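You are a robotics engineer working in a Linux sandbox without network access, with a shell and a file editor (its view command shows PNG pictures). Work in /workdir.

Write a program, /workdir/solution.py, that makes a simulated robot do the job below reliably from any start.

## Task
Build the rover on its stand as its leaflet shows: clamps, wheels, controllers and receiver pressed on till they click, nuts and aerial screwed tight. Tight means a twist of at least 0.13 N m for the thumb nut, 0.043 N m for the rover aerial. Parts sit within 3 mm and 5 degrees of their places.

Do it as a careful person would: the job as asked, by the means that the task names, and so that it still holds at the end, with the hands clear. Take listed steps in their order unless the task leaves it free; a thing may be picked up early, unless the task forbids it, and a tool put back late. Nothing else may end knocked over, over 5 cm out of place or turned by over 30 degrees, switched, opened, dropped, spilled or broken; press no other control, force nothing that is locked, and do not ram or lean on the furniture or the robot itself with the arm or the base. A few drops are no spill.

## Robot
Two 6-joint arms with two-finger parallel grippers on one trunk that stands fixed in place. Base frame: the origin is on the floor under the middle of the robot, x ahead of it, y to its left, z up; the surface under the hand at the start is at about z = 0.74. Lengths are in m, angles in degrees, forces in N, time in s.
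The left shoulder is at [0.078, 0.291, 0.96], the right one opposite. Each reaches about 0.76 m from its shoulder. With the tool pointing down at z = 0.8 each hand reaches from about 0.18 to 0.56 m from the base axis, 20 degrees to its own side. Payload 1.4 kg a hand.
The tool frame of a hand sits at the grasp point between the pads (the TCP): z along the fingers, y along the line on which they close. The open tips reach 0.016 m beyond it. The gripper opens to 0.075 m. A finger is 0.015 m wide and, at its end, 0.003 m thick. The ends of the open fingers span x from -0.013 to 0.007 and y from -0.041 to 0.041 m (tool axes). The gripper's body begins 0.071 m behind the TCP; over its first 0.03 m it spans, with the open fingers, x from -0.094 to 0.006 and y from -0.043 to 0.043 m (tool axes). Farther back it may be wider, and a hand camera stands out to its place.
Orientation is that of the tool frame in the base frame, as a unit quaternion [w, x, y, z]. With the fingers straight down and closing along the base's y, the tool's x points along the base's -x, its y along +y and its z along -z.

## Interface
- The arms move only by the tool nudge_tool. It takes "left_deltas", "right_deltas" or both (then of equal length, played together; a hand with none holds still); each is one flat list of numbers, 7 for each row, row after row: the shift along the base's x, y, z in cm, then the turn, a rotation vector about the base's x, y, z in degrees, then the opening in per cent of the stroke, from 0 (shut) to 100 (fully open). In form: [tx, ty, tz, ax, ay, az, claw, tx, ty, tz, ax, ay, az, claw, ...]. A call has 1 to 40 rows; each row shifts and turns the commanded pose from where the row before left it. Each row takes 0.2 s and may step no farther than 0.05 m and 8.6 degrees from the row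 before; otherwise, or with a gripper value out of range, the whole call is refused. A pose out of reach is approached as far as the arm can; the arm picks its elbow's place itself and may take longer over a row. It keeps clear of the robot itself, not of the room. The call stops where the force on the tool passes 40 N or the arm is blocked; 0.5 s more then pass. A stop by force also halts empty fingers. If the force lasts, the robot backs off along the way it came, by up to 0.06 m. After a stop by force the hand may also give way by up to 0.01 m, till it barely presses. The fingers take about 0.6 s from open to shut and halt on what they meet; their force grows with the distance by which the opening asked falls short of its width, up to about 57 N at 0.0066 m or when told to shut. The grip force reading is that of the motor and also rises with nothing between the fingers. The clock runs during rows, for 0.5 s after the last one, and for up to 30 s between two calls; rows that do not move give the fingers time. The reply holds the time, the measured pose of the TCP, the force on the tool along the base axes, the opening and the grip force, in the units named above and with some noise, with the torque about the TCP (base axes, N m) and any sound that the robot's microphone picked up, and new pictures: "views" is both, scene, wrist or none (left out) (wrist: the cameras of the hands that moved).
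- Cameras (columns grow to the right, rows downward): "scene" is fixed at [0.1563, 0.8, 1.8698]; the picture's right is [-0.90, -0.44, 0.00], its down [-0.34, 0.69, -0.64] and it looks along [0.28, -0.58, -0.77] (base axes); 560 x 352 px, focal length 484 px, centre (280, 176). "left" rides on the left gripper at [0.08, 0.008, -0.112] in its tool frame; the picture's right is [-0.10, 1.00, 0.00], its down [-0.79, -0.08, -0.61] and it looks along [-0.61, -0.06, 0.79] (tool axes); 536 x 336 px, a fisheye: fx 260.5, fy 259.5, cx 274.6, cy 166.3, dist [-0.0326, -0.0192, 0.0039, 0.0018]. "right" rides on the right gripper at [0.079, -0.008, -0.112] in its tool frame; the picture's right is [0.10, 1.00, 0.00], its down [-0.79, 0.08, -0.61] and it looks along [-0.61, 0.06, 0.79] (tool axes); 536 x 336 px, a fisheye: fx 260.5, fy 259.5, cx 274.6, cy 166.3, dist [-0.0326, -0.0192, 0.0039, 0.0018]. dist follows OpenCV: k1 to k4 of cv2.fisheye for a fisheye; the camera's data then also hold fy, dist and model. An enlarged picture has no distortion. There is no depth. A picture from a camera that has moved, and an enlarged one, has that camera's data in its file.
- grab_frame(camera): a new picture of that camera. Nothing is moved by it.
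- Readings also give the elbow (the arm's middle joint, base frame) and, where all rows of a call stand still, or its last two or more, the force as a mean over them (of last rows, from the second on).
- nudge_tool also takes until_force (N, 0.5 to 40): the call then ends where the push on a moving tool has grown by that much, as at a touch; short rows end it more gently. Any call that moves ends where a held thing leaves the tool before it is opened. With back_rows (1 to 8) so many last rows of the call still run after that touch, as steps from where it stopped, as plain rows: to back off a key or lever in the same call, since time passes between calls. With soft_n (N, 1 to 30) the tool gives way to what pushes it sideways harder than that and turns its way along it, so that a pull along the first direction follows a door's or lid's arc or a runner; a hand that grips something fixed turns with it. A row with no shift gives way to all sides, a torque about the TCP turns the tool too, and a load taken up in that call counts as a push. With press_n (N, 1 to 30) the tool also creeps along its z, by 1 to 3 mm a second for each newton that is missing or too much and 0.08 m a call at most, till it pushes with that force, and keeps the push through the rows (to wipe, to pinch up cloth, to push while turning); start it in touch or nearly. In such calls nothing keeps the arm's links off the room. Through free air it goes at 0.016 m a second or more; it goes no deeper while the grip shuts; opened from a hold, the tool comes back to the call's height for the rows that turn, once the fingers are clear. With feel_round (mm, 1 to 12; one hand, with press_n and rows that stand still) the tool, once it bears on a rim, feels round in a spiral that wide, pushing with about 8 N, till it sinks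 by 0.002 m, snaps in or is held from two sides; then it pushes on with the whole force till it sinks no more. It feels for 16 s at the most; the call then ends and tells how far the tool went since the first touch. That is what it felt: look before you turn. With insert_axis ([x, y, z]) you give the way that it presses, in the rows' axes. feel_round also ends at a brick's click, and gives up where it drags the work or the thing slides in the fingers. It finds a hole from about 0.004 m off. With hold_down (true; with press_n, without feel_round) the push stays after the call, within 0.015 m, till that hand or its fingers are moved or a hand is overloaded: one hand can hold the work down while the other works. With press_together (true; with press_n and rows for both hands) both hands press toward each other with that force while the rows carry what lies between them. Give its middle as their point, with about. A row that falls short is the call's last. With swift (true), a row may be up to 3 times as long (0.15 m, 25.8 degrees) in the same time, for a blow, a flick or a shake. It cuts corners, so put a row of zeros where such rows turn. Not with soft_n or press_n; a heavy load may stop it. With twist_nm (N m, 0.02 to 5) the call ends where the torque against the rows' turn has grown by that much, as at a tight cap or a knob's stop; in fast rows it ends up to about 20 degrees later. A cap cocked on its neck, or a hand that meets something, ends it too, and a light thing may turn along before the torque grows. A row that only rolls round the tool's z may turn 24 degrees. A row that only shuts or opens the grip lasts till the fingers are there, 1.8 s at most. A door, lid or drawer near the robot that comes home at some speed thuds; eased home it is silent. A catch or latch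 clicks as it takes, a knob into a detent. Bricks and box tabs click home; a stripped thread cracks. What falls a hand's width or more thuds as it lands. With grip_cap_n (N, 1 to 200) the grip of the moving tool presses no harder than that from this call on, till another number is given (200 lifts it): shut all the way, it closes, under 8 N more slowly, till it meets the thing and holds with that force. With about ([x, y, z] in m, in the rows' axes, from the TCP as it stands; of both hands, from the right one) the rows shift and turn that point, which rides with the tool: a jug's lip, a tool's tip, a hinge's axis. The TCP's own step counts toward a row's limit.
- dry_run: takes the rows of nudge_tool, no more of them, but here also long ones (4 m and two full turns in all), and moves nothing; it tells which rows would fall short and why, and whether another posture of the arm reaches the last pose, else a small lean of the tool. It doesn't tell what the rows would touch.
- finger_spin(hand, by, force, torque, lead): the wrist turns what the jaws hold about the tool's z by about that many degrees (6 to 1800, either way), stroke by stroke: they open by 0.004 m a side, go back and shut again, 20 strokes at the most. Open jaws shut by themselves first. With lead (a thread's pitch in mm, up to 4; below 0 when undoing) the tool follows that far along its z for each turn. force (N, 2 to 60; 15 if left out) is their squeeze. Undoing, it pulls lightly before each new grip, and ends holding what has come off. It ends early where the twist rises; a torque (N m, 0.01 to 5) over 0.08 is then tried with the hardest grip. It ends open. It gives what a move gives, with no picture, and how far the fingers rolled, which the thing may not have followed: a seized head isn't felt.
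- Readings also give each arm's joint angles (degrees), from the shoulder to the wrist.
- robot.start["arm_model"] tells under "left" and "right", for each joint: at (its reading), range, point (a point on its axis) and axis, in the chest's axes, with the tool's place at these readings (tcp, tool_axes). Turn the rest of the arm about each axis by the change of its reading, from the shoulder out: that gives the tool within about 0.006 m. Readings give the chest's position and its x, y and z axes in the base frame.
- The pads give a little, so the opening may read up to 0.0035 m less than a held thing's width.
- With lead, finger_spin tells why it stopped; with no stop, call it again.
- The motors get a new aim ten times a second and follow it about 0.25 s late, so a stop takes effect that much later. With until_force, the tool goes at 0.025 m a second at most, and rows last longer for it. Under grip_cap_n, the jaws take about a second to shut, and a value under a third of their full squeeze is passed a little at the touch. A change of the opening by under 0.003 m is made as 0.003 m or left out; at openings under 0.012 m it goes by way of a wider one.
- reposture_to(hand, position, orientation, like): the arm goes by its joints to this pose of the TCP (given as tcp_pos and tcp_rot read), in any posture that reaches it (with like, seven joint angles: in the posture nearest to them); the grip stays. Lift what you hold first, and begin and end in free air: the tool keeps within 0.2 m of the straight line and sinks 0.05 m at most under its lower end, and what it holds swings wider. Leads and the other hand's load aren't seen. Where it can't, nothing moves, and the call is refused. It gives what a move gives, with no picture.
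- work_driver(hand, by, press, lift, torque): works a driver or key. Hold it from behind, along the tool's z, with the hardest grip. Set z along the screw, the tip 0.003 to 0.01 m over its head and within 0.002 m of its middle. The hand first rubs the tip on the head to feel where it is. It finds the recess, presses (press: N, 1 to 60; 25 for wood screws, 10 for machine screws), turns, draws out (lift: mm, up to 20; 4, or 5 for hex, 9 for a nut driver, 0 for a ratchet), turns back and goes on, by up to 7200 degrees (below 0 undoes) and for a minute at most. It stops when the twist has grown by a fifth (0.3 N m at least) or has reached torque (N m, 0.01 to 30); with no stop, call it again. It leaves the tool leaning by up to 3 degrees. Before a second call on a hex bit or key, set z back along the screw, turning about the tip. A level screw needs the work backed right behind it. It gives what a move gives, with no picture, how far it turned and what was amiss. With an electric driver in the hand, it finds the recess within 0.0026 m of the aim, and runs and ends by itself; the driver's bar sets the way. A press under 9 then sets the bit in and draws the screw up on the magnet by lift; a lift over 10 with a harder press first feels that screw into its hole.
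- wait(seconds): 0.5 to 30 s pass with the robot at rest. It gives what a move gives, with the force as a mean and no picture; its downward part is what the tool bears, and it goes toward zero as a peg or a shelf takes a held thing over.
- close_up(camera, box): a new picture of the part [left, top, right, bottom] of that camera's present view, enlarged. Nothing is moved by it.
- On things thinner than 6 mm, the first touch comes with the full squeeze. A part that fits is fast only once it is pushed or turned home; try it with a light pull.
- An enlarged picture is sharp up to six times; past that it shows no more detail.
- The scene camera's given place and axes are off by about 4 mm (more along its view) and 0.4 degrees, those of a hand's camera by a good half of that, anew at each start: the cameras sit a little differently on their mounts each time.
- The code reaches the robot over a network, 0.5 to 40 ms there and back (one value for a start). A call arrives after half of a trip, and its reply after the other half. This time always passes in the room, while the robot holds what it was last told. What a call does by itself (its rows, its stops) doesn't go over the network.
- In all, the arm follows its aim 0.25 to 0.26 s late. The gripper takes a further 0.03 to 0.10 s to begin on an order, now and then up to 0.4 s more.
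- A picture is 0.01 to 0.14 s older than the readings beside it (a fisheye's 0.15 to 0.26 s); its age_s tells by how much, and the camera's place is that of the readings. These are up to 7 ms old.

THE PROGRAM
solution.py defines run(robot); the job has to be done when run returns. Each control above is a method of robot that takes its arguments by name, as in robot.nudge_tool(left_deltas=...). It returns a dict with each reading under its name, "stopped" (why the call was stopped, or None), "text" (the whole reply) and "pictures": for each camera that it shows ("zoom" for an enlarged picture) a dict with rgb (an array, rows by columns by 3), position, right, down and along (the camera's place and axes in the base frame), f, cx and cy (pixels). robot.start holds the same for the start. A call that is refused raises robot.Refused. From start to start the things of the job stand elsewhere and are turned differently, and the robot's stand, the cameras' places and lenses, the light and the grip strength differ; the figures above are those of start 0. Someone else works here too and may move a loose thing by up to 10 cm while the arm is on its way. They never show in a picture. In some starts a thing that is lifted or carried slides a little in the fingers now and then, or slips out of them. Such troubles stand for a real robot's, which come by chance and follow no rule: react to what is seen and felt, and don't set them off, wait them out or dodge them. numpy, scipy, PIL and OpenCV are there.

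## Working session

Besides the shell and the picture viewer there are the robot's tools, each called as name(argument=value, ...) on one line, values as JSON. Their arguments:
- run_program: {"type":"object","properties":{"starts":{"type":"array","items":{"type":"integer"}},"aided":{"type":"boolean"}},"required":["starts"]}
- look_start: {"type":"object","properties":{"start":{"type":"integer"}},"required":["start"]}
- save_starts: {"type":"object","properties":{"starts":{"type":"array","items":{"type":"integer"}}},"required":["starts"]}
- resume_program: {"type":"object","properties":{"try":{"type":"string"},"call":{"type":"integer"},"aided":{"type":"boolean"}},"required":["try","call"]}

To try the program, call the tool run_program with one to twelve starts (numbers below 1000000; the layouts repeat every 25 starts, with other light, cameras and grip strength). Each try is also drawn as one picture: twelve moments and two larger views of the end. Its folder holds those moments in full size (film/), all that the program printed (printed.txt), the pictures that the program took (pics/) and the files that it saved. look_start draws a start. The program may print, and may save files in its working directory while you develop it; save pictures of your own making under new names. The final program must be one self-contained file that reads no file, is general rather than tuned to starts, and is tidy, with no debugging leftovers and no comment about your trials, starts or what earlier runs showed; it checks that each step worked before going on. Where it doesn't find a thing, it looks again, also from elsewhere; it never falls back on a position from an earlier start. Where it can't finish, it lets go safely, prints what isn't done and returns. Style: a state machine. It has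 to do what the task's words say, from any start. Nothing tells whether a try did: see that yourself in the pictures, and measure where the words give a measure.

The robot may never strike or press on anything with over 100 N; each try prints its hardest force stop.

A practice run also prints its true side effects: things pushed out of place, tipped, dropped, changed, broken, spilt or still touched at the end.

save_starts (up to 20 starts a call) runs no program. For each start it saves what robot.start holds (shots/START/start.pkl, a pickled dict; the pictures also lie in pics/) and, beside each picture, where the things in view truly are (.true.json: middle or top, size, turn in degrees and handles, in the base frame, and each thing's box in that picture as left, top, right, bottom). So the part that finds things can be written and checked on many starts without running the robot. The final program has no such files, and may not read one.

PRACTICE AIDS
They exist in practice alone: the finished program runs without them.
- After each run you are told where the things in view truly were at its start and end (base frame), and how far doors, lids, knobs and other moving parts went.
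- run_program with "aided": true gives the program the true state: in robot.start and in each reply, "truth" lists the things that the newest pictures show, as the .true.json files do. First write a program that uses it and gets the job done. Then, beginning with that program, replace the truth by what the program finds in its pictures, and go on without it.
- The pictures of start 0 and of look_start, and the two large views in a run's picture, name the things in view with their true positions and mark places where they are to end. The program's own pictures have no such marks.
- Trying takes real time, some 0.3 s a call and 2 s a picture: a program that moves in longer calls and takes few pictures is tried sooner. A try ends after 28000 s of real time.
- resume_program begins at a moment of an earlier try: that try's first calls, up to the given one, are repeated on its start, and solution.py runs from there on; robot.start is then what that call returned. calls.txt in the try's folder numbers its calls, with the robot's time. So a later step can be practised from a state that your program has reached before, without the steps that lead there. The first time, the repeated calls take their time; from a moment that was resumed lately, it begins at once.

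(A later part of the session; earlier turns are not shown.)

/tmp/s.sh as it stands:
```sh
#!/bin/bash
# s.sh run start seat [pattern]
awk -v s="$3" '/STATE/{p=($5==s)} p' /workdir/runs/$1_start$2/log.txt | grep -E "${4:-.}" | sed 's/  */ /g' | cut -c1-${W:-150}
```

```bash
cd /workdir; cat src/h_skills.py
```

```text
from g_job import *  #dev


# ---------------------------------------------------------------- handling parts

SQUEEZE = {'aerial': 25, 'nut': 25}
LIGHT_GRIP = 10
FENCED = ('battery', 'controller', 'receiver')
ALIKE_BOTH_WAYS = ('clamp', 'deck', 'receiver')
ROUND = ('wheel', 'nut', 'aerial')


def size_of(thing):
    return np.linalg.norm(SURFACES[thing.name], axis=1).max()


class Fitting:
    """The moves that bring a held part into its seat: goal is its pose there, way the side from which it comes."""

    def __init__(self, arm, seat, goal, base):
        self.arm, self.seat, self.thing, self.goal = arm, seat, arm.load, goal
        self.in_base, self.way = inv(base) @ goal, base[:3, :3] @ seat.way
        self.pecks, self.offset, self.sighted = 0, np.zeros(3), False

    def sight_line(self):
        """The direction across the way in along which the camera looks, and so tells places worst."""
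        ray = (self.goal - self.arm.pose @ self.arm.mount)[:3, 3]
        ray -= self.way * (ray @ self.way)
        return ray / np.linalg.norm(ray)

    def entered(self):
        return -5 * MM < self.height() < self.seat.inside

    def part(self, height):
        return nudged(self.goal @ shift(z=np.interp(height / MM, *self.seat.sway)), height * self.way + self.offset)

    def tool(self, height):
        return self.part(height) @ inv(self.thing.local)

    def height(self):
        return (self.thing.pose - self.goal)[:3, 3] @ self.way

    def aside(self):
        return (self.thing.pose - self.part(self.height()))[:3, 3]

    def hover(self, height):
        self.arm.line(self.tool(height), 0.004, 0)
        self.arm.settle(self.tool(height), 0.7 + 1.5 * np.abs(self.way), self.thing.local)

    def push(self, force, inward=0.0):
        """Pushes the part toward its seat, and back along its own axis."""
        self.arm.lean_on(self.arm.pose, -force * self.way - inward * self.goal[:3, 2], self.thing.pose[:3, 3], still=0)

    def advance(self):
        """Moves the part in until it is home or stuck. A motor that rests on the wall is slid off it."""
        while self.height() > MM:
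            target = max(self.height() - 7 * MM, -2.5 * MM)
            self.arm.follow([self.tool(h) for h in np.linspace(self.height(), target, 5)[1:]], 0)
            say('     advance', self.height() / MM, self.aside() / MM)  #dev
            on_wall = self.seat.name == 'motor' and abs(self.height() / MM - WALL_TOP) < 2.7
            for force in ((0.7, 2.5), (2.5, 1.5)) if on_wall else ((3,),):
                if self.height() > target + 3.5 * MM:
                    self.push(*force)
                    say('     pushed ', force, self.height() / MM, self.aside() / MM)  #dev
            if self.height() > target + 3.5 * MM:
                return

    def peck(self, tries):
        """Sets the part in. Where it meets a rim, it is lifted and set down anew, ever farther round the aim."""
        for _ in range(tries):
            line = self.sight_line()
            axes = np.array([1.6 * line, 0.7 * np.cross(self.way, line)])
            self.offset = np.clip(0.35 * (self.pecks - 1), 0, 2.5) * MM * rz(137 * self.pecks)[:2, 0] @ axes
            self.pecks += 1
            self.hover(min(self.height(), self.seat.rim) + 3.5 * MM)
            self.advance()
            if self.height() < self.seat.inside:
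                return
            self.arm.allow_for(-self.aside())

    def tip_in(self, corner):
        """Dips one corner of a flat-bottomed part into its fence, pushes it into the fence's corner and lays it flat."""
        arm, rim, size = self.arm, self.seat.rim, self.thing.solids[0].corners[:, :2].max(0)
        point, slopes, outward = np.r_[size * corner, 0], np.degrees(2 * MM / size) * corner, np.r_[corner, 0]

        def tool(share, inset, height):
            tilted = pose(rx(-share * slopes[1]) @ ry(share * slopes[0]), point - inset * outward + UP * height)
            return self.goal @ tilted @ pose(None, -point) @ inv(self.thing.local)

        arm.line(nudged(arm.pose, UP * max(rim + 2 * MM - self.height(), 0)), still=0)
        arm.line(tool(1, 1.8 * MM, rim + 2 * MM), 0.005, 0)
        arm.settle(tool(1, 1.8 * MM, rim + 2 * MM), (1, 1, 1.3), self.thing.local @ pose(None, point))
        arm.line(tool(1, 1.8 * MM, rim - 3.5 * MM), 0.002, 0)
        say('     dipped', move(inv(self.goal) @ self.thing.pose, point) / MM - point / MM)  #dev
        sideways, at = self.goal[:3, :3] @ outward * 1.3, move(self.goal, point)
        arm.lean_on(tool(1, 0, rim - 3 * MM), sideways, at, steps=3, still=0)
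        say('     cornered', move(inv(self.goal) @ self.thing.pose, point) / MM - point / MM)  #dev
        arm.send([arm.pushing(tool(k, 0, rim - 3 * MM), sideways - 2.5 * (1 - k) * UP, at) for k in np.linspace(0.85, 0, 6)])
        say('     flat', six_numbers(inv(self.goal) @ self.thing.pose))  #dev
        arm.send([arm.pushing(self.tool(0), 0.5 * sideways - 3.5 * UP, self.goal[:3, 3], twist)
                  for twist in (0.2, 0.2, -0.2, -0.2, 0)])
        say('     twisted', six_numbers(inv(self.goal) @ self.thing.pose))  #dev

    def corners(self):
        """The part's corners, those farthest from the hand first."""
        toward = (self.goal[:3, :3].T @ self.arm.pose[:3, 2])[:2]
        return sorted(np.array([(1, 1), (1, -1), (-1, 1), (-1, -1)]), key=lambda corner: -corner @ toward)

    def caught(self):
        """Whether a threaded part sits over its stud: leaned on from two sides, it stays where it is."""
        start, line, places = self.arm.pose, self.sight_line(), []
        for side in (1, -1):
            self.arm.lean_on(start, 2 * side * line - UP, self.thing.pose[:3, 3], steps=4, still=0)
            places.append(self.thing.pose[:3, 3])
        middle = nudged(start, np.mean(places, axis=0) - move(start @ self.thing.local, np.zeros(3)))
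        self.arm.lean_on(middle, -UP, self.thing.pose[:3, 3], still=0)
        say('     caught', (places[0] - places[1]) / MM, self.height() / MM, self.aside() / MM)  #dev
        return abs((places[0] - places[1]) @ line) < 5 * MM

    def start_thread(self):
        """Gives a threaded part its first clockwise turn, with a light grip; tells whether it then sits on its stud."""
        arm = self.arm
        if not self.caught():
            return False
        arm.popped = False
        arm.open_to(0, 1, grip_cap_n=LIGHT_GRIP)
        axis, start = pose(None, self.thing.pose[:3, 3]), arm.pose
        arm.follow([nudged(axis @ pose(rz(-a)) @ inv(axis) @ start, -2.5 * MM * UP) for a in range(5, FIRST_TURN + 1, 5)])
        if arm.popped and not self.caught():
            arm.open_to(0, 1, grip_cap_n=SQUEEZE[self.thing.name])
            return False
        return True


class Handler(Workbench):
    """Takes parts, lays them down, fits and fastens them."""

    def sight(self, thing, view, guess, covariance, tries=30):
        """A thing's pose as a view shows it near a guess, and how sure that is."""
        others, guess = self.bodies(view, thing), inv(view.pose) @ guess
        fit = locate(view, thing.solids, guess, covariance, others, tries)
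        trace(thing.name, view, fit, thing.solids, others, guess, likelihood(view, thing.solids, fit, others))  #dev
        spin = heading((inv(guess) @ fit.pose)[:, 0]) if thing.name in ROUND else 0
        return view.pose @ fit.pose @ pose(rz(-spin)), likelihood(view, thing.solids, fit, others)

    def resting(self, thing):
        """How a loose thing should lie, going by where it was last seen, and how far it may differ from that."""
        M, rest, far = thing.pose, thing.rest, thing.spread
        racks = [t for t in self.things if t.name == 'rack' and t not in (thing, thing.home)]
        under = [move(inv(t.pose) @ M, SURFACES[thing.name])[:, :2] / MM - (53, 0) for t in racks]
        if rest is None or any((np.abs(p) < (86, 48)).all(1).any() for p in under):
            return M, doubt([2, 2, far / 2 + 1, far, far, 2.5], level(M))
        M = pose(rz(heading((M @ inv(rest))[:, 0])), (*M[:2, 3], TABLE + rest[2, 3])) @ pose(rest[:3, :3])
        height = 0.7 + 3 * np.linalg.norm((M - self.chassis.pose)[:3, 3])
        return M, doubt([0.4, 0.4, far / 2 + 1, far, far, height], level(M))

    def refresh(self, thing, view, least=0.36):
        """Takes a loose thing's pose from a view; tells whether it was found there."""
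        if thing.name == 'aerial' and thing.home and self.refresh(thing.home, view):
            thing.put(thing.home.pose @ thing.rest)
            thing.spread = 1.0
        guess, covariance = self.resting(thing)
        misread = view.arm.calibration.doubt(view, guess)
        M, sure = self.sight(thing, view, guess, misread + covariance)
        if sure < 0.55 and thing.name in GRIPS:
            askew = self.sight(thing, view, guess, misread + doubt([7, 7, 12, 10, 10, 3], level(guess)), 70)
            M, sure = askew if askew[1] > max(sure + 0.15, 0.6) else (M, sure)
        if thing.name in ALIKE_BOTH_WAYS and thing.spread > 3:
            middle = move(M, thing.solids[0].centre)
            turned = pose(rz(180), middle) @ pose(None, -middle) @ M
            other = self.sight(thing, view, turned, doubt([1, 1, 2, 2, 2, 1.5], level(turned)), 8)
            M, sure = max((M, sure), other, key=lambda seen: seen[1])
        if sure < (0.5 if thing.name == 'wheel' else least):
            return False
        for t in self.things:
            if t.home is thing and t.spread > 4:
                t.put(M @ inv(thing.pose) @ t.pose)
        thing.put(M)
        thing.spread = 2.0
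        return True

    def in_sight(self, arm, M, thing):
        return self.openness(arm, M, move(thing.pose, SURFACES[thing.name][::9]), thing)

    def inspect(self, thing, carry=None):
        """Looks at a part and its neighbours, if it can from the side that the hand will come from; tells whether it is there."""
        stances = []
        if carry:
            M = nudged(carry.take.tool, -0.09 * carry.take.tool[:3, 2])
            M[2, 3] += max(0, TABLE + HEADROOM - move(M, hand_shape(STROKE)[2])[:, 2].min())
            usable = carry.arm.room(M) > 2 and carry.arm.strain(M, 90) < 1 and self.in_sight(carry.arm, M, thing) > 0.6
            stances = [(carry.arm, M)] if usable else []
        for arm, M in (stances + self.viewpoints(move(thing.pose, SURFACES[thing.name][::9]), thing))[:2]:
            arm.claw = 100.0
            self.travel(arm, M, 2)
            view = arm.look(thing.pose[:3, 3], 0.11)
            for t in self.things:
                if t.parent is None and t not in (self.chassis, thing) and t.spread > 4 \
                        and view.inside(view.pixel(move(inv(view.pose), t.pose[:3, 3])), 30):
                    self.refresh(t, view, 0.5)
            if self.refresh(thing, view):
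                return True
        return False

    def last_look(self, arm, thing):
        """Looks at a part from just before it, unless something hides it; tells whether it is still there."""
        return self.in_sight(arm, arm.pose, thing) < 0.45 or self.refresh(thing, arm.look(thing.pose[:3, 3], size_of(thing) + 0.02))

    def take(self, arm, hold):
        """Picks a part up; tells whether it was still there."""
        thing, way = hold.thing, way_out(hold.tool)
        tool_in_part, likeness = inv(thing.pose) @ hold.tool, inv(thing.pose) @ hold.part
        arm.claw = 100 * hold.opening / STROKE
        arm.tried.append(hold.tool)
        above = nudged(hold.tool, HOVER * way)
        if np.abs(gap(arm.pose, above)[:3]).max() > 25 or np.abs(gap(arm.pose, above)[3:5]).max() > 90:
            self.travel(arm, above, 0)
        else:
            arm.line(nudged(above, UP * 0.01), 0.025, 0)
        arm.line(nudged(hold.tool, 0.7 * HOVER * way), still=2)
        if not self.last_look(arm, thing):
            return False
        self.pinch(arm, hold, thing.pose @ tool_in_part, thing.pose @ likeness, way)
        arm.line(nudged(arm.pose, UP * 0.015), 0.005, 0)
        arm.line(nudged(arm.pose, UP * 0.03), still=2)
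        self.feel_load(arm.look(thing.pose[:3, 3], size_of(thing) + 0.01))
        return True

    def pinch(self, arm, hold, tool, part, way):
        """Comes along a way to the pose tool and shuts on the part, which the fingers then set straight."""
        thing = hold.thing
        arm.follow([nudged(tool, k * HOVER * way) for k in (0.55, 0.55, 0.4, 0.25, 0.1, 0)], 0)
        arm.settle(tool, (1.2, 1.2, 1.3), tries=4)
        arm.open_to(0, 4, grip_cap_n=SQUEEZE.get(thing.name, 200))
        say('   grip', arm.width / MM, 'for', hold.width / MM, gap(tool, arm.pose))  #dev
        if not -3 * MM < arm.width - hold.width < 4 * MM:
            thing.spread = 5.0
            raise Trouble(f'the fingers missed the {thing.name}')
        miss = six_numbers(inv(tool) @ arm.pose) * (0, 1, 0, 1, 0, 1)
        thing.put(arm.pose @ inv(tool @ small_pose(miss)) @ part, arm)
        arm.load, thing.gripped = thing, thing.local

    def feel_load(self, view):
        """Takes from a hand's view how its part sits in the fingers: as it was gripped, unless it has plainly slid."""
        arm, thing = view.arm, view.arm.load
        at, pitch = inv(thing.gripped) @ pose(None, PAD), 1 if thing.name in THREADS else 3
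        best = self.sight(thing, view, arm.pose @ thing.gripped, doubt([0.7, pitch, 0.7, 1, 0.5, 1], at), 15)
        for sigmas, tries, below, gain in (([1.2, 6, 1.2, 2.5, 0.7, 2.5], 20, 0.85, 0.04), ([2, 10, 2, 4, 1, 4], 50, 0.45, 0.06)):
            if best[1] < below:
                slid = self.sight(thing, view, thing.pose, doubt(sigmas, at), tries)
                far = np.linalg.norm(gap(thing.pose @ at, slid[0] @ at)[3:]) > 2.5 * sigmas[3]
                if slid[1] > max(best[1] + gain + 0.15 * far, 0.36):
                    best, thing.gripped = slid, inv(arm.pose) @ slid[0]
        if best[1] > 0.28:
            thing.put(best[0], arm)

    def draw_back(self, arm, opening):
        """Eases off, opens the fingers and takes them away."""
        start = arm.pose
        arm.line(start, still=0)
        arm.open_to(opening, 2)
        arm.follow([nudged(start, d * MM * way_out(start)) for d in (3, 7, 12, 20, 32, 45)], 2)

    def let_go(self, arm, opening, parent=None):
        arm.load.put(arm.load.pose, parent)
        arm.load = None
        self.draw_back(arm, opening)

    def lay_down(self, arm, hold):
        thing = arm.load
        self.travel(arm, nudged(hold.part @ inv(thing.local), UP * 0.04), 2)
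        self.feel_load(arm.look(thing.pose[:3, 3], size_of(thing) + 0.01))
        tool = hold.part @ inv(thing.local)
        for _ in range(4):
            arm.line(nudged(tool, UP * 0.015), still=0)
            arm.settle(nudged(tool, UP * 0.015), (1, 1, 3), thing.local, tries=3 if thing.home else 0)
            arm.line(nudged(tool, -UP * 3 * MM), 0.005)
            if gap(tool, arm.pose)[5] < 4:
                break
        self.let_go(arm, hold.opening)
        thing.spread = 4.0

    def drag(self, thing):
        """Drags a part that no grip can reach to a nearer or freer place."""
        plan = best_drag(self.arms, thing, self.points(thing), self.later_points(thing))
        if plan is None:
            raise Trouble(f'the {thing.name} is out of reach')
        (arm, path, force), before = plan, thing.pose
        arm.claw = 0.0
        self.travel(arm, nudged(path[0], UP * 0.028), 2)
        self.last_look(arm, thing)
        path = nudged(path, (thing.pose - before)[:3, 3])
        start, ahead = path[0], move(path[-1], PAD) - move(path[0], PAD)
        above, ahead = nudged(start, UP * (4 if force else 11) * MM), ahead / np.linalg.norm(ahead)
        arm.tried.append(start)
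        arm.line(above, 0.008, 0)
        arm.settle(above, (1.5, 1.5, 2))
        arm.line(start, 0.003, 0)
        arm.lean_on(start, -force * UP, move(start, PAD), still=0)
        arm.send([arm.pushing(M, max(force, 0.7) * (0.7 * ahead - UP), move(M, PAD)) for M in path[1:]], 1)
        say('   dragged', force, gap(path[-1], arm.pose), gap(start, path[-1])[3:])  #dev
        thing.put(nudged(thing.pose, (move(arm.pose, PAD) - move(start, PAD)) * (1, 1, 0)))
        arm.lean_on(arm.pose, np.zeros(3), move(arm.pose, PAD), still=0)
        arm.line(nudged(arm.pose, UP * 0.03 - 0.005 * ahead), 0.006)

    # ------------------------------------------------------------ fitting and fastening

    def sight_base(self, seat, view):
        """The pose of the thing that a seat is on, as a view shows it, or None."""
        base, chassis = self.base_of(seat), self.sight_chassis(view)
        if chassis is None or base is self.chassis:
            return chassis
        M, sure = self.sight(base, view, chassis @ base.local, doubt([0.15, 0.15, 0.3, 0.4, 0.4, 0.3]), 3)
        return M if sure > 0.35 else chassis @ base.local

    def correction(self, seat, arm):
        """The motion from where a seat is taken to be to where the arm's camera shows it."""
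        base = self.base_of(seat).pose
        seen = self.sight_base(seat, arm.look((base @ seat.home)[:3, 3], 0.1))
        return np.eye(4) if seen is None else seen @ inv(base)

    def aim(self, fitting, radius):
        """Looks at the held part and its seat together."""
        arm = fitting.arm
        view = arm.look(fitting.goal[:3, 3] + fitting.seat.rim * fitting.way, radius)
        self.feel_load(view)
        base = self.sight_base(fitting.seat, view)
        if base is not None:
            fitting.goal, fitting.sighted = base @ fitting.in_base, True
        tool = fitting.goal @ inv(fitting.thing.local)
        say('   aim', fitting.height() / MM, fitting.aside() / MM, 'room', arm.room(tool), clearance(tool, arm.width + MM, self.points()) / MM)  #dev
        if fitting.height() > fitting.seat.inside and (arm.room(tool, LOW[2]) < -4 or clearance(tool, arm.width + MM, self.points()) < -2 * MM):
            raise Trouble(f'the {fitting.thing.name} sits badly in the fingers')

    def secure(self, fitting, radius):
        """Makes sure of a part that seems to have entered its seat, before the fingers leave it; tells whether it has."""
        arm, finish = fitting.arm, fitting.seat.finish
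        if finish == 'click':
            arm.press(arm.pose, -fitting.way, fitting.thing.pose[:3, 3])
        if finish == 'screw' and not fitting.start_thread():
            arm.line(nudged(arm.pose, UP * (fitting.seat.rim + 0.004 - fitting.height())), 0.004, 2)
        elif finish != 'click' or arm.clicked:
            return True
        self.aim(fitting, radius)
        return False

    def insert(self, fitting):
        """Brings the held part before its seat and sets it in."""
        arm, seat, radius = fitting.arm, fitting.seat, 0.025 + size_of(fitting.thing)
        arm.tried.append(fitting.tool(0))
        self.travel(arm, nudged(fitting.tool(seat.rim + 0.012), 0.02 * UP), 2)
        self.aim(fitting, 0.11)
        arm.line(fitting.tool(seat.rim + 0.006), 0.008, 2)
        self.aim(fitting, radius)
        if not fitting.sighted:
            raise Trouble(f'the seat of the {seat.name} cannot be seen')
        for attempt in range(6):
            if seat.name in FENCED and attempt % 3 < 2:
                fitting.tip_in(fitting.corners()[attempt % 3])
            else:
                fitting.peck(3)
            fitting.push(1)
            arm.send([], 1)
            self.aim(fitting, radius)
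            if arm.clicked or fitting.entered() and (self.secure(fitting, radius) or attempt > 2 and seat.finish == 'click'):
                return
        raise Trouble(f'the {seat.name} does not go into its seat')

    def misfit(self, seat, arm):
        """Looks at a part in its seat. Returns how proud it stands (mm), how far aside (mm) and how far it leans; or None.
        One view tells distance poorly, so the part is first looked for on the line along which it went in."""
        thing, base = seat.thing, self.base_of(seat)
        view = arm.look(thing.pose[:3, 3], 0.03 + size_of(thing))
        seen = self.sight_base(seat, view)
        if seen is None:
            return None
        guess = seen @ inv(base.pose) @ thing.pose
        home = min(seen @ seat.home @ likenesses(thing.name), key=lambda M: np.abs(M - guess).sum())
        in_line = nudged(home, seen[:3, :3] @ seat.way * max((inv(seen) @ guess - seat.home)[:3, 3] @ seat.way, 0) / 2)
        lean = 1 if seat.fast else 3
        M, sure = self.sight(thing, view, in_line, doubt([lean, lean, lean, *(0.6 + 3 * np.abs(seat.way))], level(in_line)), 16)
        for sigmas, tries in (([3, 3, 2, 1.5, 1.5, 2.5], 20), ([8, 8, 8, 5, 5, 5], 60)):
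            if sure < 0.6:
                other = self.sight(thing, view, guess, doubt(sigmas, level(guess)), tries)
                M, sure = other if other[1] > sure + 0.08 else (M, sure)
        if sure < 0.35:
            return None
        M = inv(seen) @ M
        thing.put(base.pose @ M, self.chassis)
        off, lean = (M - seat.home)[:3, 3] / MM, np.degrees(np.arccos(min(M[:3, 2] @ seat.home[:3, 2], 1)))
        say('   MISFIT', seat.name, off, lean, sure)  #dev
        return off @ seat.way, np.linalg.norm(np.cross(off, seat.way)), lean

    def second_look(self, seat):
        """The misfit of a part as it shows from higher up, or None."""
        for arm, M in self.viewpoints(move(seat.thing.pose, SURFACES[seat.name][::9]), seat.thing)[:4]:
            self.travel(arm, M, 2)
            misfit = self.misfit(seat, arm)
            if misfit:
                return misfit
        return None

    def squeeze(self, seat):
        """Presses a wheel home by shutting the fingers on it and the wall behind it; returns the arm that did it."""
        thing, base = seat.thing, self.chassis.pose
        proud = np.clip((inv(base) @ thing.pose - seat.home)[:3, 3] @ seat.way, MM, seat.rim)
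        thing.put(base @ nudged(seat.home, proud * seat.way), self.chassis)
        hub = seat.home[:3, 3] + (proud + 10 * MM) * seat.way
        arm, tool, opening = next(vices(self.arms, base, hub, self.points()), (None,) * 3)
        if arm is None:
            return self.poke(seat, PRESSES)
        arm.tried.append(tool)
        arm.claw, arm.clicked = 100 * (opening + 4 * MM) / STROKE, False
        self.travel(arm, nudged(tool, HOVER * way_out(tool)), 2)
        tool = self.correction(seat, arm) @ tool
        arm.follow([nudged(tool, d * MM * way_out(tool)) for d in (40, 32, 24)], 0)
        arm.claw = 100 * (opening + MM) / STROKE
        arm.line(nudged(tool, 0.019 * way_out(tool)), still=0)
        arm.settle(nudged(tool, 0.019 * way_out(tool)), (1.2, 2, 3))
        arm.follow([nudged(tool, d * MM * way_out(tool)) for d in (15, 10, 5, 0)], 0)
        arm.settle(tool, (1.5, 2.5, 1.5), tries=4)
        say('   vice', gap(tool, arm.pose), opening / MM, arm.width / MM, turn_vector(tool[:3, :3] @ np.diag([-1, 1, -1.0])))  #dev
        if gap(tool, arm.pose)[5] < 5.5:
            arm.open_to(opening - 0.02, 6, grip_cap_n=200)
        say('   squeezed', gap(tool, arm.pose), arm.width / MM, arm.clicked)  #dev
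        self.draw_back(arm, opening + MM)
        return arm

    def poke(self, seat, forces):
        """Presses a part home with the shut fingers; returns the arm that did it."""
        thing, base = seat.thing, self.base_of(seat).pose
        way, home = base[:3, :3] @ seat.way, base @ seat.home
        point = home[:3, 3] + way * (move(pose(home[:3, :3]), SURFACES[thing.name]) @ way).max()
        proud = max((thing.pose - home)[:3, 3] @ way, 0)
        arm, tool = next(pokes(self.arms, point, -way, self.points(thing), min(max(forces), 26)), (None, None))
        if arm is None:
            raise Trouble(f'there is no room to press on the {thing.name}')
        arm.tried.append(tool)
        arm.claw, arm.clicked = 0.0, False
        self.travel(arm, nudged(tool, way * (proud + 0.015) + UP * 0.02), 2)
        seen = self.correction(seat, arm)
        tool, point = seen @ tool, move(seen, point)
        arm.line(nudged(tool, way * (proud + 0.004)), 0.006, 0)
        arm.settle(nudged(tool, way * (proud + 0.004)), (1.5, 1.5, 1.5))
        arm.line(tool, 0.003, 0)
        arm.press(tool, -way, point, forces)
        arm.line(nudged(tool, way * 0.015), 0.004, 0)
        arm.claw = 70.0
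        arm.line(nudged(tool, way * 0.02 + UP * 0.025), still=2)
        thing.put(home, self.chassis)
        return arm

    def stroke(self, arm, path, width, grip, **options):
        """Grips a threaded part, turns it along a path of tool poses and goes back with open fingers. Returns the
        share of the path that it got through and why it was stopped, if it was; or None if the hand has strayed."""
        if arm.rows > MOST_ROWS:
            arm.restate_aim()
        arm.settle(path[0], (1.5, 1.5, 1.8), tries=2)
        arm.open_to(0, 1, grip_cap_n=grip)
        held = abs(arm.width - width) < 3 * MM
        at = gap(path[0], arm.pose)  #dev
        stopped = arm.send(arm.led([nudged(M, -UP * (2 + grip / 15) * MM) for M in path[1:]]), **options) if held else None
        k = int(np.argmin([abs(gap(arm.pose, M)[2]) for M in path]))
        say('   stroke grip', grip, 'w', arm.width / MM, 'at', at[3:], 'end', k, len(path), gap(path[k], arm.pose), 'T', arm.torque, stopped)  #dev
        arm.open_to(width + 0.008, 1)
        if not held or np.abs(gap(path[k], arm.pose)[3:]).max() > 9:
            return None
        arm.follow(path[k::-1], 0)
        return k / (len(path) - 1), stopped

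    def screw(self, seat):
        """Runs a threaded part down with a light grip, and tightens it with one that slips before the thread strips.
        A hand that strays comes anew, for a shorter arc. Returns the arm, and whether the part resisted twice running."""
        thread, base, width = THREADS[seat.name], self.base_of(seat).pose, GRIPS[seat.name][0].width
        arm, arc = best_arc(self.arms, Station(seat.name, base @ seat.home, self.points(seat.thing), UP))
        if len(arc) < 3:
            raise Trouble(f'there is no room to turn the {seat.name}')
        rise = UP * thread.pitch * MM / 360
        left, resisted = np.clip((seat.thing.pose - base @ seat.home)[2, 3], 0, thread.length * MM) / rise[2], 0
        for attempt in range(4):
            trim = min(attempt, (len(arc) - 3) // 2)
            arm.claw = 100 * (width + 0.008) / STROKE
            self.travel(arm, nudged(arc[trim], max(left, 0) * rise + 0.035 * way_out(arc[trim])), 2)
            tools = self.correction(seat, arm) @ arc[trim:len(arc) - trim]
            path = np.array([tools[0]] + [M for A, B in zip(tools, tools[1:]) for M in steps_between(A, B, 1, 8)])
            arm.line(nudged(path[0], max(left, 0) * rise + 0.01 * way_out(path[0])), 0.008, 0)
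            arm.settle(nudged(path[0], max(left, 0) * rise + 0.01 * way_out(path[0])), (2, 2, 3))
            arm.line(nudged(path[0], max(left, 0) * rise), 0.005, 0)
            say('   ARC', arm.hand, len(tools), np.degrees(np.arccos(-tools[0][2, 2])), left * rise[2] / MM, arm.joints(tools)[:, 2].min())  #dev
            while left > -900 and resisted < 2:
                options = {'twist_nm': 1.15 * thread.tight} if left <= 400 else {}
                turned = self.stroke(arm, nudged(path, max(left, 0) * rise), width, thread.grip if options else LIGHT_GRIP, **options)
                if not turned:
                    break
                share, stopped = turned
                resisted = resisted + 1 if options and stopped and 'left the tool' not in stopped else 0
                left -= max(share * 15 * (len(tools) - 1), 15)
                say('     left', left)  #dev
            arm.follow([nudged(arm.pose, d * MM * way_out(arm.pose)) for d in (5, 12, 20, 32, 45)], 2)
            if turned:
                break
        seat.thing.put(base @ nudged(seat.home, max(left, 0) * rise * (resisted < 2)), self.chassis)
        return arm, resisted == 2
```

```bash
cd /workdir; cat src/i_machine.py; cat dev/harness.py
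```

```text
from h_skills import *  #dev


# ---------------------------------------------------------------- the state machine

MOST_STATES_A_STEP = 60
MOST_SETBACKS_A_STEP = 8
MOST_FASTENINGS = 4


class Builder(Handler):
    """Each state is a method that does one stage of the work and returns the name of the next state."""

    def __init__(self, robot):
        super().__init__(robot)
        self.state, self.ready, self.visits, self.tidied = 'survey', False, 0, []
        self.seat = self.carry = self.fitting = self.watcher = self.chosen = self.last_seen = None
        self.fastenings = self.searches = self.setbacks = 0

    def run(self):
        while self.state != 'end':
            self.visits += 1
            if self.visits > MOST_STATES_A_STEP or self.setbacks > MOST_SETBACKS_A_STEP:
                self.state = 'finish'
            say('STATE', self.state, self.seat and self.seats.index(self.seat), self.seat and self.seat.name); checkpoint(self, self.state)  #dev
            try:
                self.state = getattr(self, 'do_' + self.state)()
            except (Trouble, self.robot.Refused) as trouble:
                say('TROUBLE', trouble)  #dev
                print(f'Setback: {trouble}')
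                self.setbacks += 1
                self.state = 'end' if self.state == 'finish' else 'recover'
        undone = [seat.name for seat in self.seats if not seat.done]
        print('Not done: ' + ', '.join(undone) if undone else 'The rover is built.')

    def forget(self, thing):
        """Has a part looked for anew, along with the rack or holder that it stood in."""
        gone = [t for t in self.things if t is thing or thing.home and t.parent is None and thing.home in (t, t.home)]
        self.things = [t for t in self.things if t not in gone]
        self.last_seen, self.chosen = thing.pose[:3, 3], None
        return 'search'

    def do_survey(self):
        self.look_from_above()
        if not self.frame:
            self.look_from_above()
        return 'calibrate' if self.frame else 'finish'

    def do_calibrate(self):
        for arm in self.arms:
            if len(arm.calibration.sights) < 4 and self.calibrate(arm) < 4 and self.calibrate(arm) < 2:
                return 'finish'
        self.sweep(KINDS)
        self.ready = True
        return 'tidy'

    def do_tidy(self):
        """While the chassis is bare, parts are dragged clear that could not be reached later."""
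        self.visits = self.searches = self.setbacks = 0
        parts = [t for t in self.things if t.name in GRIPS and t.rest is not None and not t.home]
        for thing in sorted(parts, key=lambda t: stretch(t.pose[:3, 3])):
            if self.tidied.count(thing.name) < 8 and self.awkward(thing):
                self.tidied.append(thing.name)
                self.chosen = thing
                return 'drag'
        return 'choose'

    def do_choose(self):
        self.seat = next((seat for seat in self.seats if not seat.done), None)
        self.visits = self.fastenings = self.searches = self.setbacks = 0
        self.chosen = None
        for arm in self.arms:
            arm.tried = []
        return 'plan' if self.seat else 'finish'

    def do_search(self):
        names = [self.seat.name] if self.seat else self.missing()
        if self.last_seen is not None:
            self.look_round(self.last_seen)
        self.last_seen, self.searches = None, self.searches + 1
        if self.searches % 2 == 0:
            self.sweep(names)
        if {*names, *CONTENTS} & set(self.missing()):
            self.look_from_above()
        self.sweep(names)
        return 'plan' if not self.seat or self.loose(self.seat.name) else 'finish'

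    def do_plan(self):
        if not self.seat:
            return 'tidy'
        parts = self.loose(self.seat.name)
        if not parts:
            return 'search'
        this_side = [t for t in parts if (t.pose - self.chassis.pose)[1, 3] * self.seat.way[1] > 0]
        choices = [[self.chosen] if self.chosen else [], this_side, parts]
        self.carry = next(filter(None, (self.route(choice, self.seat) for choice in choices if choice)), None)
        if not self.carry:
            self.chosen = min(parts, key=lambda t: stretch(t.pose[:3, 3]))
            lying = all(t.rest is not None and not t.home for t in parts)
            return 'drag' if lying and any(target.can_take(self.arms) for target in self.targets(self.seat)) else 'finish'
        thing, inspected = self.carry.take.thing, self.carry.take.thing is self.chosen
        say('   ROUTE', self.carry.arm.hand, self.carry.take.width / MM, 'staged' if self.carry.staged else '', self.carry.cost, thing.pose[:3, 3] / MM)  #dev
        self.chosen = thing
        return 'take' if inspected and thing.spread < 3 else 'inspect'

    def do_inspect(self):
        return 'plan' if self.inspect(self.chosen, self.carry) else self.forget(self.chosen)

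    def do_drag(self):
        if self.chosen.spread > 3:
            return 'plan' if self.inspect(self.chosen) else self.forget(self.chosen)
        self.drag(self.chosen)
        return self.forget(self.chosen)

    def do_take(self):
        if not self.take(self.carry.arm, self.carry.take):
            return self.forget(self.chosen)
        return 'stage' if self.carry.staged else 'fit'

    def do_stage(self):
        self.lay_down(self.carry.arm, self.carry.leave)
        self.chosen.home, self.chosen.rest = None, KINDS[self.chosen.name].rests[0]
        return 'plan'

    def do_fit(self):
        arm, seat = self.carry.arm, self.seat
        self.fitting = fitting = Fitting(arm, seat, self.carry.leave.part, self.base_of(seat).pose)
        arm.clicked = False
        self.insert(fitting)
        if seat.name == 'wheel':
            arm.sag = arm.sag * (1, 0, 1) - MM * fitting.way
        seat.thing, seat.fast, self.watcher, self.fitting = arm.load, arm.clicked or seat.finish == 'rest', arm, None
        arm.tried = []
        self.let_go(arm, self.carry.leave.opening, self.chassis)
        return 'check'

    def do_check(self):
        seat, thing = self.seat, self.seat.thing
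        misfit = self.misfit(seat, self.watcher)
        if not misfit or misfit[1] > 3.5 or self.fastenings and not seat.fast:
            misfit = self.second_look(seat) or misfit
        if not misfit and not (seat.fast and seat.finish != 'rest'):
            seat.thing = None
            return self.forget(thing)
        proud, aside, lean = misfit or (0, 0, 0)
        spent = self.fastenings == MOST_FASTENINGS
        slack = 1.8 if spent or seat.finish != 'rest' else 1
        if (seat.fast or spent) and abs(proud) < 2.4 * slack and aside < 2.6 * slack and lean < 4.5 * slack:
            return 'accept'
        if proud < 18 and aside < (4.5 if seat.finish == 'screw' else 10) and not spent:
            return 'fasten'
        if seat.fast and seat.finish != 'rest':
            return 'finish'
        thing.put(thing.pose)
        thing.home, thing.rest, seat.thing, self.chosen, self.fastenings = None, None, None, thing, 0
        return 'plan'

    def do_accept(self):
        seat = self.seat
        if not seat.fast:
            print(f'The {seat.name} is in its place, but it was not felt or heard to go home.')
        seat.thing.put(self.base_of(seat).pose @ seat.home, self.chassis)
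        seat.done = True
        self.frame += [seat.thing] if seat.name == 'deck' else []
        return 'choose'

    def do_fasten(self):
        seat = self.seat
        self.fastenings += 1
        if seat.finish == 'screw':
            self.watcher, seat.fast = self.screw(seat)
        elif seat.finish == 'squeeze' and self.fastenings != 3:
            self.watcher = self.squeeze(seat)
        else:
            self.watcher = self.poke(seat, (2, 4) if seat.finish == 'rest' else PRESSES)
        seat.fast |= seat.finish != 'screw' and self.watcher.clicked
        return 'check'

    def do_recover(self):
        """Frees the hands: a part that is still held goes back to where it was taken, or to its staging place."""
        if not self.ready:
            return 'survey'
        arm, fitting, self.fitting = self.carry and self.carry.arm, self.fitting, None
        if arm and arm.load:
            thing = arm.load
            arm.send([], 3)
            if arm.width < 0.55 * self.carry.take.width:
                thing.put(thing.pose)
                arm.load, thing.home = None, None
                self.back_off()
                return self.forget(thing)
            if fitting and fitting.height() < self.seat.rim + 0.004:
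                arm.line(nudged(arm.pose, fitting.way * (self.seat.rim + 0.006 - fitting.height())), 0.005)
            if self.carry.staged:
                return 'stage'
            self.lay_down(arm, self.carry.take)
        else:
            self.back_off()
        return 'check' if self.seat and self.seat.thing else 'plan'

    def back_off(self):
        for arm in self.arms:
            if arm.pose[2, 3] < TABLE + 0.12 and not arm.load:
                arm.open_to(min(arm.width + 0.008, STROKE))
                arm.line(nudged(arm.pose, HOVER * way_out(arm.pose)), 0.008, 2)

    def do_finish(self):
        for arm in self.arms:
            if arm.load:
                self.lay_down(arm, self.carry.leave if self.carry.staged else self.carry.take)
        self.back_off()
        for arm in self.arms:
            self.park(arm)
        return 'end'


def run(robot):
    Builder(robot).run()
"""Development only: traces, checkpoints."""
import re,sys,os,pickle,time,builtins,json
sys.path.insert(0,'/workdir/src'); sys.path.insert(0,'/workdir/dev')
from dv import *
class Link:
    def __init__(s,robot,calls=0): s.robot=robot; s.calls=calls; s.start=robot.start; s.Refused=robot.Refused; s.t=robot.start['t']; s.log=[]
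    def __getattr__(s,name):
        if name.startswith('__'): raise AttributeError(name)
        def call(**k):
            r=getattr(s.robot,name)(**k); s.calls+=1; s.t=r.get('t',s.t)
            if r.get('stopped'): say('   !',name,'stopped:',r.get('stopped'))
            for line in str(r.get('text','')).split('\n'):
                bare=re.sub(r'[-\d.]+','#',line)[:200]
                if not re.match('t:|left|right|chest|truth|stopped|stops so|# times',bare): say('   TEXT',line[:300])
            if r.get('truth'): H.truth=r['truth']
            return r
        return call
    def __reduce__(s): return (int,(s.calls,))
H=SimpleNamespace(truth=[],lines=set(),link=None,n=0,pictures=True)
def say(*a):
    with open('log.txt','a') as f: print(f'[{H.link.calls} {H.link.t:.0f}s]' if H.link else '',*[np.round(x,2) if isinstance(x,(float,np.ndarray,np.floating)) else x for x in a],file=f)
def trace(tag,view,fit,solids,others,guess,sure=0.0):
    H.n+=1; name=f'{H.link.calls:04d}_{tag}' if H.link else f'x{H.n}_{tag}'
    while os.path.exists(f'tr/{name}.jpg'): name=name[:4]+'x'+name[4:]
    d=gap_(view.pose@guess,view.pose@fit.pose)
    say('  see',tag,'found',fit.found,'sure',sure,'surprise',round(fit.surprise,1),'moved',d)
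    if H.pictures:
        os.makedirs('tr',exist_ok=True)
        Image.fromarray(draw(view,[(solids,fit.pose)],others,scale=1,text=f'{name} {fit.found:.2f}')).save(f'tr/{name}.jpg',quality=88)
        pickle.dump(dict(rgb=view.rgb,f=view.f,centre=view.centre,pose=view.pose,fit=fit.pose,guess=guess,tool=getattr(view,'tool',None),width=getattr(view,'width',None)),open(f'tr/{name}.pkl','wb'))
def gap_(A,B): return np.r_[turn_vector(B[:3,:3]@A[:3,:3].T),(B[:3,3]-A[:3,3])/MM]
def keep(name,x): pickle.dump(x,open(name+'.pkl','wb'))
def checkpoint(job,label):
    os.makedirs('ck',exist_ok=True); pickle.dump(job,open(f'ck/{H.link.calls:04d}_{label}.pkl','wb'))
builtins.say,builtins.trace,builtins.keep,builtins.checkpoint=say,trace,keep,checkpoint
def start_no(): return int(os.getcwd().split('_start')[1].split('_')[0].split('/')[0])
def truth(*names):
    for t in H.truth:
        if any(n in str(t.get('name')) for n in names): say('   TRUTH',{k:v for k,v in t.items() if k not in('size','box','handles','boxes')})
def begin(robot,cls):
    """A fresh job, or the one saved at the moment that this run resumes from."""
    if robot.start['t']>0:
        best=None
        for f in sorted(glob.glob('/workdir/runs/*/ck/*.pkl'),key=os.path.getmtime):
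            if f.split('/')[3].split('_start')[1].split('_')[0]==os.getcwd().split('_start')[1].split('_')[0] and f.split('/')[3][:3]+'/'+f.split('/')[-1][:4] in open('/workdir/dev/resume.txt').read().split(): best=f
        job=pickle.load(open(best,'rb')); H.link=Link(robot,job.robot); job.robot=H.link
        for a in job.arms: a.robot=H.link
        say('resumed',best)
        return job
    H.link=Link(robot); return cls(H.link)
```

```bash
cd /workdir; for s in 76 82 83; do echo == $s; W=170 /tmp/s.sh 029 $s 5 'STATE|TROUBLE|ROUTE|aim|MISFIT|grip|TEXT|!|press' | head -70; done
```

```text
== 76
[319 560s] STATE plan 5 clamp
[319 560s] ROUTE left 8.8 2.22 [682.78 108.66 743.49]
[319 560s] STATE inspect 5 clamp
[323 572s] STATE plan 5 clamp
[323 572s] ROUTE left 8.8 2.19 [680.06 111.83 745.94]
[323 572s] STATE take 5 clamp
[330 582s] grip 7.9 for 8.8 [ 0.03 -0.18 0.06 -0.03 -0.24 0.34]
[334 585s] STATE fit 5 clamp
[336 591s] aim 32.79 [-2.49 -0.96 0. ] room 13.94 6.3
[338 594s] aim 9.95 [-1.63 0.21 0. ] room 12.23 5.55
[344 600s] aim -3.79 [-0.46 2.23 0. ] room 13.14 6.07
[347 605s] STATE check 5 clamp
[348 605s] MISFIT clamp [-1.21 -0.4 -1.74] 3.33 0.65
[348 605s] STATE fasten 5 clamp
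[356 627s] press [ 0. 0. -12.] 0.0 [ 0.01 0.03 -0.07 -0.87 0.28 0.31] [-5.2 -3.1 4.7]
[357 630s] press [ 0. 0. -18.] 0.0 [-0.13 -0.06 0.08 -0.75 -0.08 0.2 ] [-4.1 -2.9 5.7]
[358 632s] press [ 1.16 -0.31 -24. ] 0.0 [-0.71 0. -0.08 0.23 -1.09 1.08] [8. 5.8 5. ]
[359 635s] press [ 3.5 -0. -28. ] 0.0 [-0.72 0. -0.1 -0.18 -1.24 0.16] [-6.1 -2.9 5.8]
[360 637s] ! nudge_tool stopped: stopped in row 8 (right hand): the arm was blocked (hand on something outside); the commanded pose is now the measured one
[364 642s] STATE check 5 clamp
[366 642s] MISFIT clamp [ 1.94 3.79 -3.21] 3.95 0.77
[369 647s] MISFIT clamp [-0.53 8.75 -2.13] 5.53 0.85
[369 647s] STATE fasten 5 clamp
[378 664s] press [ 0. 0. -12.] 0.0 [ 0.03 0.02 0.04 -1.33 -0.94 0.2 ] [-11.6 -5.8 4.4]
[379 667s] press [ 0. 0. -18.] 0.0 [-0.39 0.44 0.07 -0.78 -0.91 0.8 ] [9.3 4.8 5.3]
[380 669s] press [ 0.6 -0. -24. ] 0.0 [-0.04 -0.09 0.02 -1.16 -0.39 0.31] [-6.5 -3.7 3.5]
[381 672s] press [ 2.7 0.72 -28. ] 0.0 [-0.07 0.08 0.07 -1.34 -0.31 0.22] [-4. -2.1 5.3]
[382 674s] ! nudge_tool stopped: stopped in row 8 (right hand): the arm was blocked (hand on something outside); the commanded pose is now the measured one
[386 679s] STATE check 5 clamp
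[388 679s] MISFIT clamp [ 1.5 1.69 -3.77] 1.56 0.68
[391 686s] MISFIT clamp [ 1.84 6.29 -2.46] 2.0 0.65
[391 686s] STATE fasten 5 clamp
[404 703s] press [ 0. 0. -12.] 0.0 [ 0.78 -0.43 -0.01 0.98 -0.07 5.77] [4.1 1.4 8.4]
[405 706s] press [ 0. 0. -18.] 0.0 [-0.06 0.31 -0.26 -1.06 -2.71 0.2 ] [-7.3 -3.6 5. ]
[406 709s] press [ 1.16 -0.31 -24. ] 0.0 [-0.15 0.24 -0.32 -0.6 -2.84 0.82] [10.9 4.8 5.7]
[407 711s] press [ 3.5 -0. -28. ] 0.0 [-0.39 0.37 -0.38 -0.43 -3.31 0.73] [8.2 4.1 4.2]
[408 713s] ! nudge_tool stopped: stopped in row 8 (right hand): the arm was blocked (hand on something outside); the commanded pose is now the measured one
[412 718s] STATE check 5 clamp
[414 719s] MISFIT clamp [0.54 8.44 5.91] 18.85 0.7
[419 732s] MISFIT clamp [ 2.44 14.77 -2.46] 2.59 0.86
[419 732s] STATE plan 5 clamp
[419 732s] STATE finish 5 clamp
[419 732s] STATE choose 5 clamp
== 82
[260 440s] STATE plan 5 clamp
[260 440s] ROUTE left 8.8 staged 1.26 [658.25 218.61 747.91]
[260 440s] STATE inspect 5 clamp
[264 454s] STATE plan 5 clamp
[264 454s] ROUTE left 8.8 staged 1.2 [657.26 218.19 747.85]
[264 454s] STATE take 5 clamp
[270 464s] grip 7.9 for 8.8 [ 0.07 0.06 -0.04 -0.98 -0.52 0.56]
[273 467s] STATE stage 5 clamp
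[281 478s] STATE plan 5 clamp
[281 478s] ROUTE right 8.8 1.01 [399.44 6.26 746.15]
[281 478s] STATE inspect 5 clamp
[284 487s] STATE plan 5 clamp
[284 487s] ROUTE right 8.8 1.01 [397.64 7.5 747.27]
[284 487s] STATE take 5 clamp
[289 494s] grip 7.9 for 8.8 [-0.14 0.21 0.15 0.17 -0.4 -0.14]
[292 497s] STATE fit 5 clamp
[294 504s] aim 37.08 [ 0.85 -2.61 0. ] room 7.69 7.46
[296 507s] aim 9.7 [ 0.99 -1.37 0. ] room 7.62 7.28
[302 513s] aim -0.56 [ 0.29 -0.94 0. ] room 7.52 7.25
[305 518s] TEXT the right forearm leant on something, up to 20 N
[305 518s] TROUBLE the right arm fell short
[305 518s] STATE recover 5 clamp
[306 518s] TEXT the right forearm leant on something, up to 13 N
[308 522s] TEXT the right forearm leant on something, up to 8 N
[308 522s] STATE check 5 clamp
[309 522s] MISFIT clamp [3.47 0.84 8.71] 11.86 0.49
[311 530s] MISFIT clamp [ 6.57 -0.42 -3.56] 13.77 0.61
[311 530s] STATE fasten 5 clamp
[320 546s] press [ 0. 0. -12.] 0.0 [-0.1 -0.44 -0.15 0.07 -0.39 9.2 ] [-2.2 -1.3 7.3]
[321 549s] press [ 0. 0. -18.] 0.0 [-0.3 -0.52 -0.19 0.06 -0.18 9.16] [-2.3 -0.6 7.4]
[322 551s] press [ 0. 0. -24.] 0.0 [-0.45 -0.47 -0.2 0.18 -0.52 9.28] [1.1 0.9 7.8]
[323 554s] press [ 0. 0. -28.] 0.0 [-0.4 -0.31 -0.11 0.01 -0.3 9.17] [1.3 0.8 9.9]
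[324 556s] press [ 0. 0. -32.] 0.0 [-0.33 -0.41 -0.2 0.34 -0.03 9.33] [3.4 0.3 8.8]
[327 560s] STATE check 5 clamp
[328 560s] MISFIT clamp [ 9.13 2.52 -10.93] 10.26 0.81
[330 565s] MISFIT clamp [11.02 0.93 -8.09] 11.62 0.77
[330 565s] STATE plan 5 clamp
[330 565s] STATE finish 5 clamp
[330 565s] STATE choose 5 clamp
== 83
[493 898s] STATE plan 5 clamp
[493 898s] STATE finish 5 clamp
[493 898s] STATE choose 5 clamp
```

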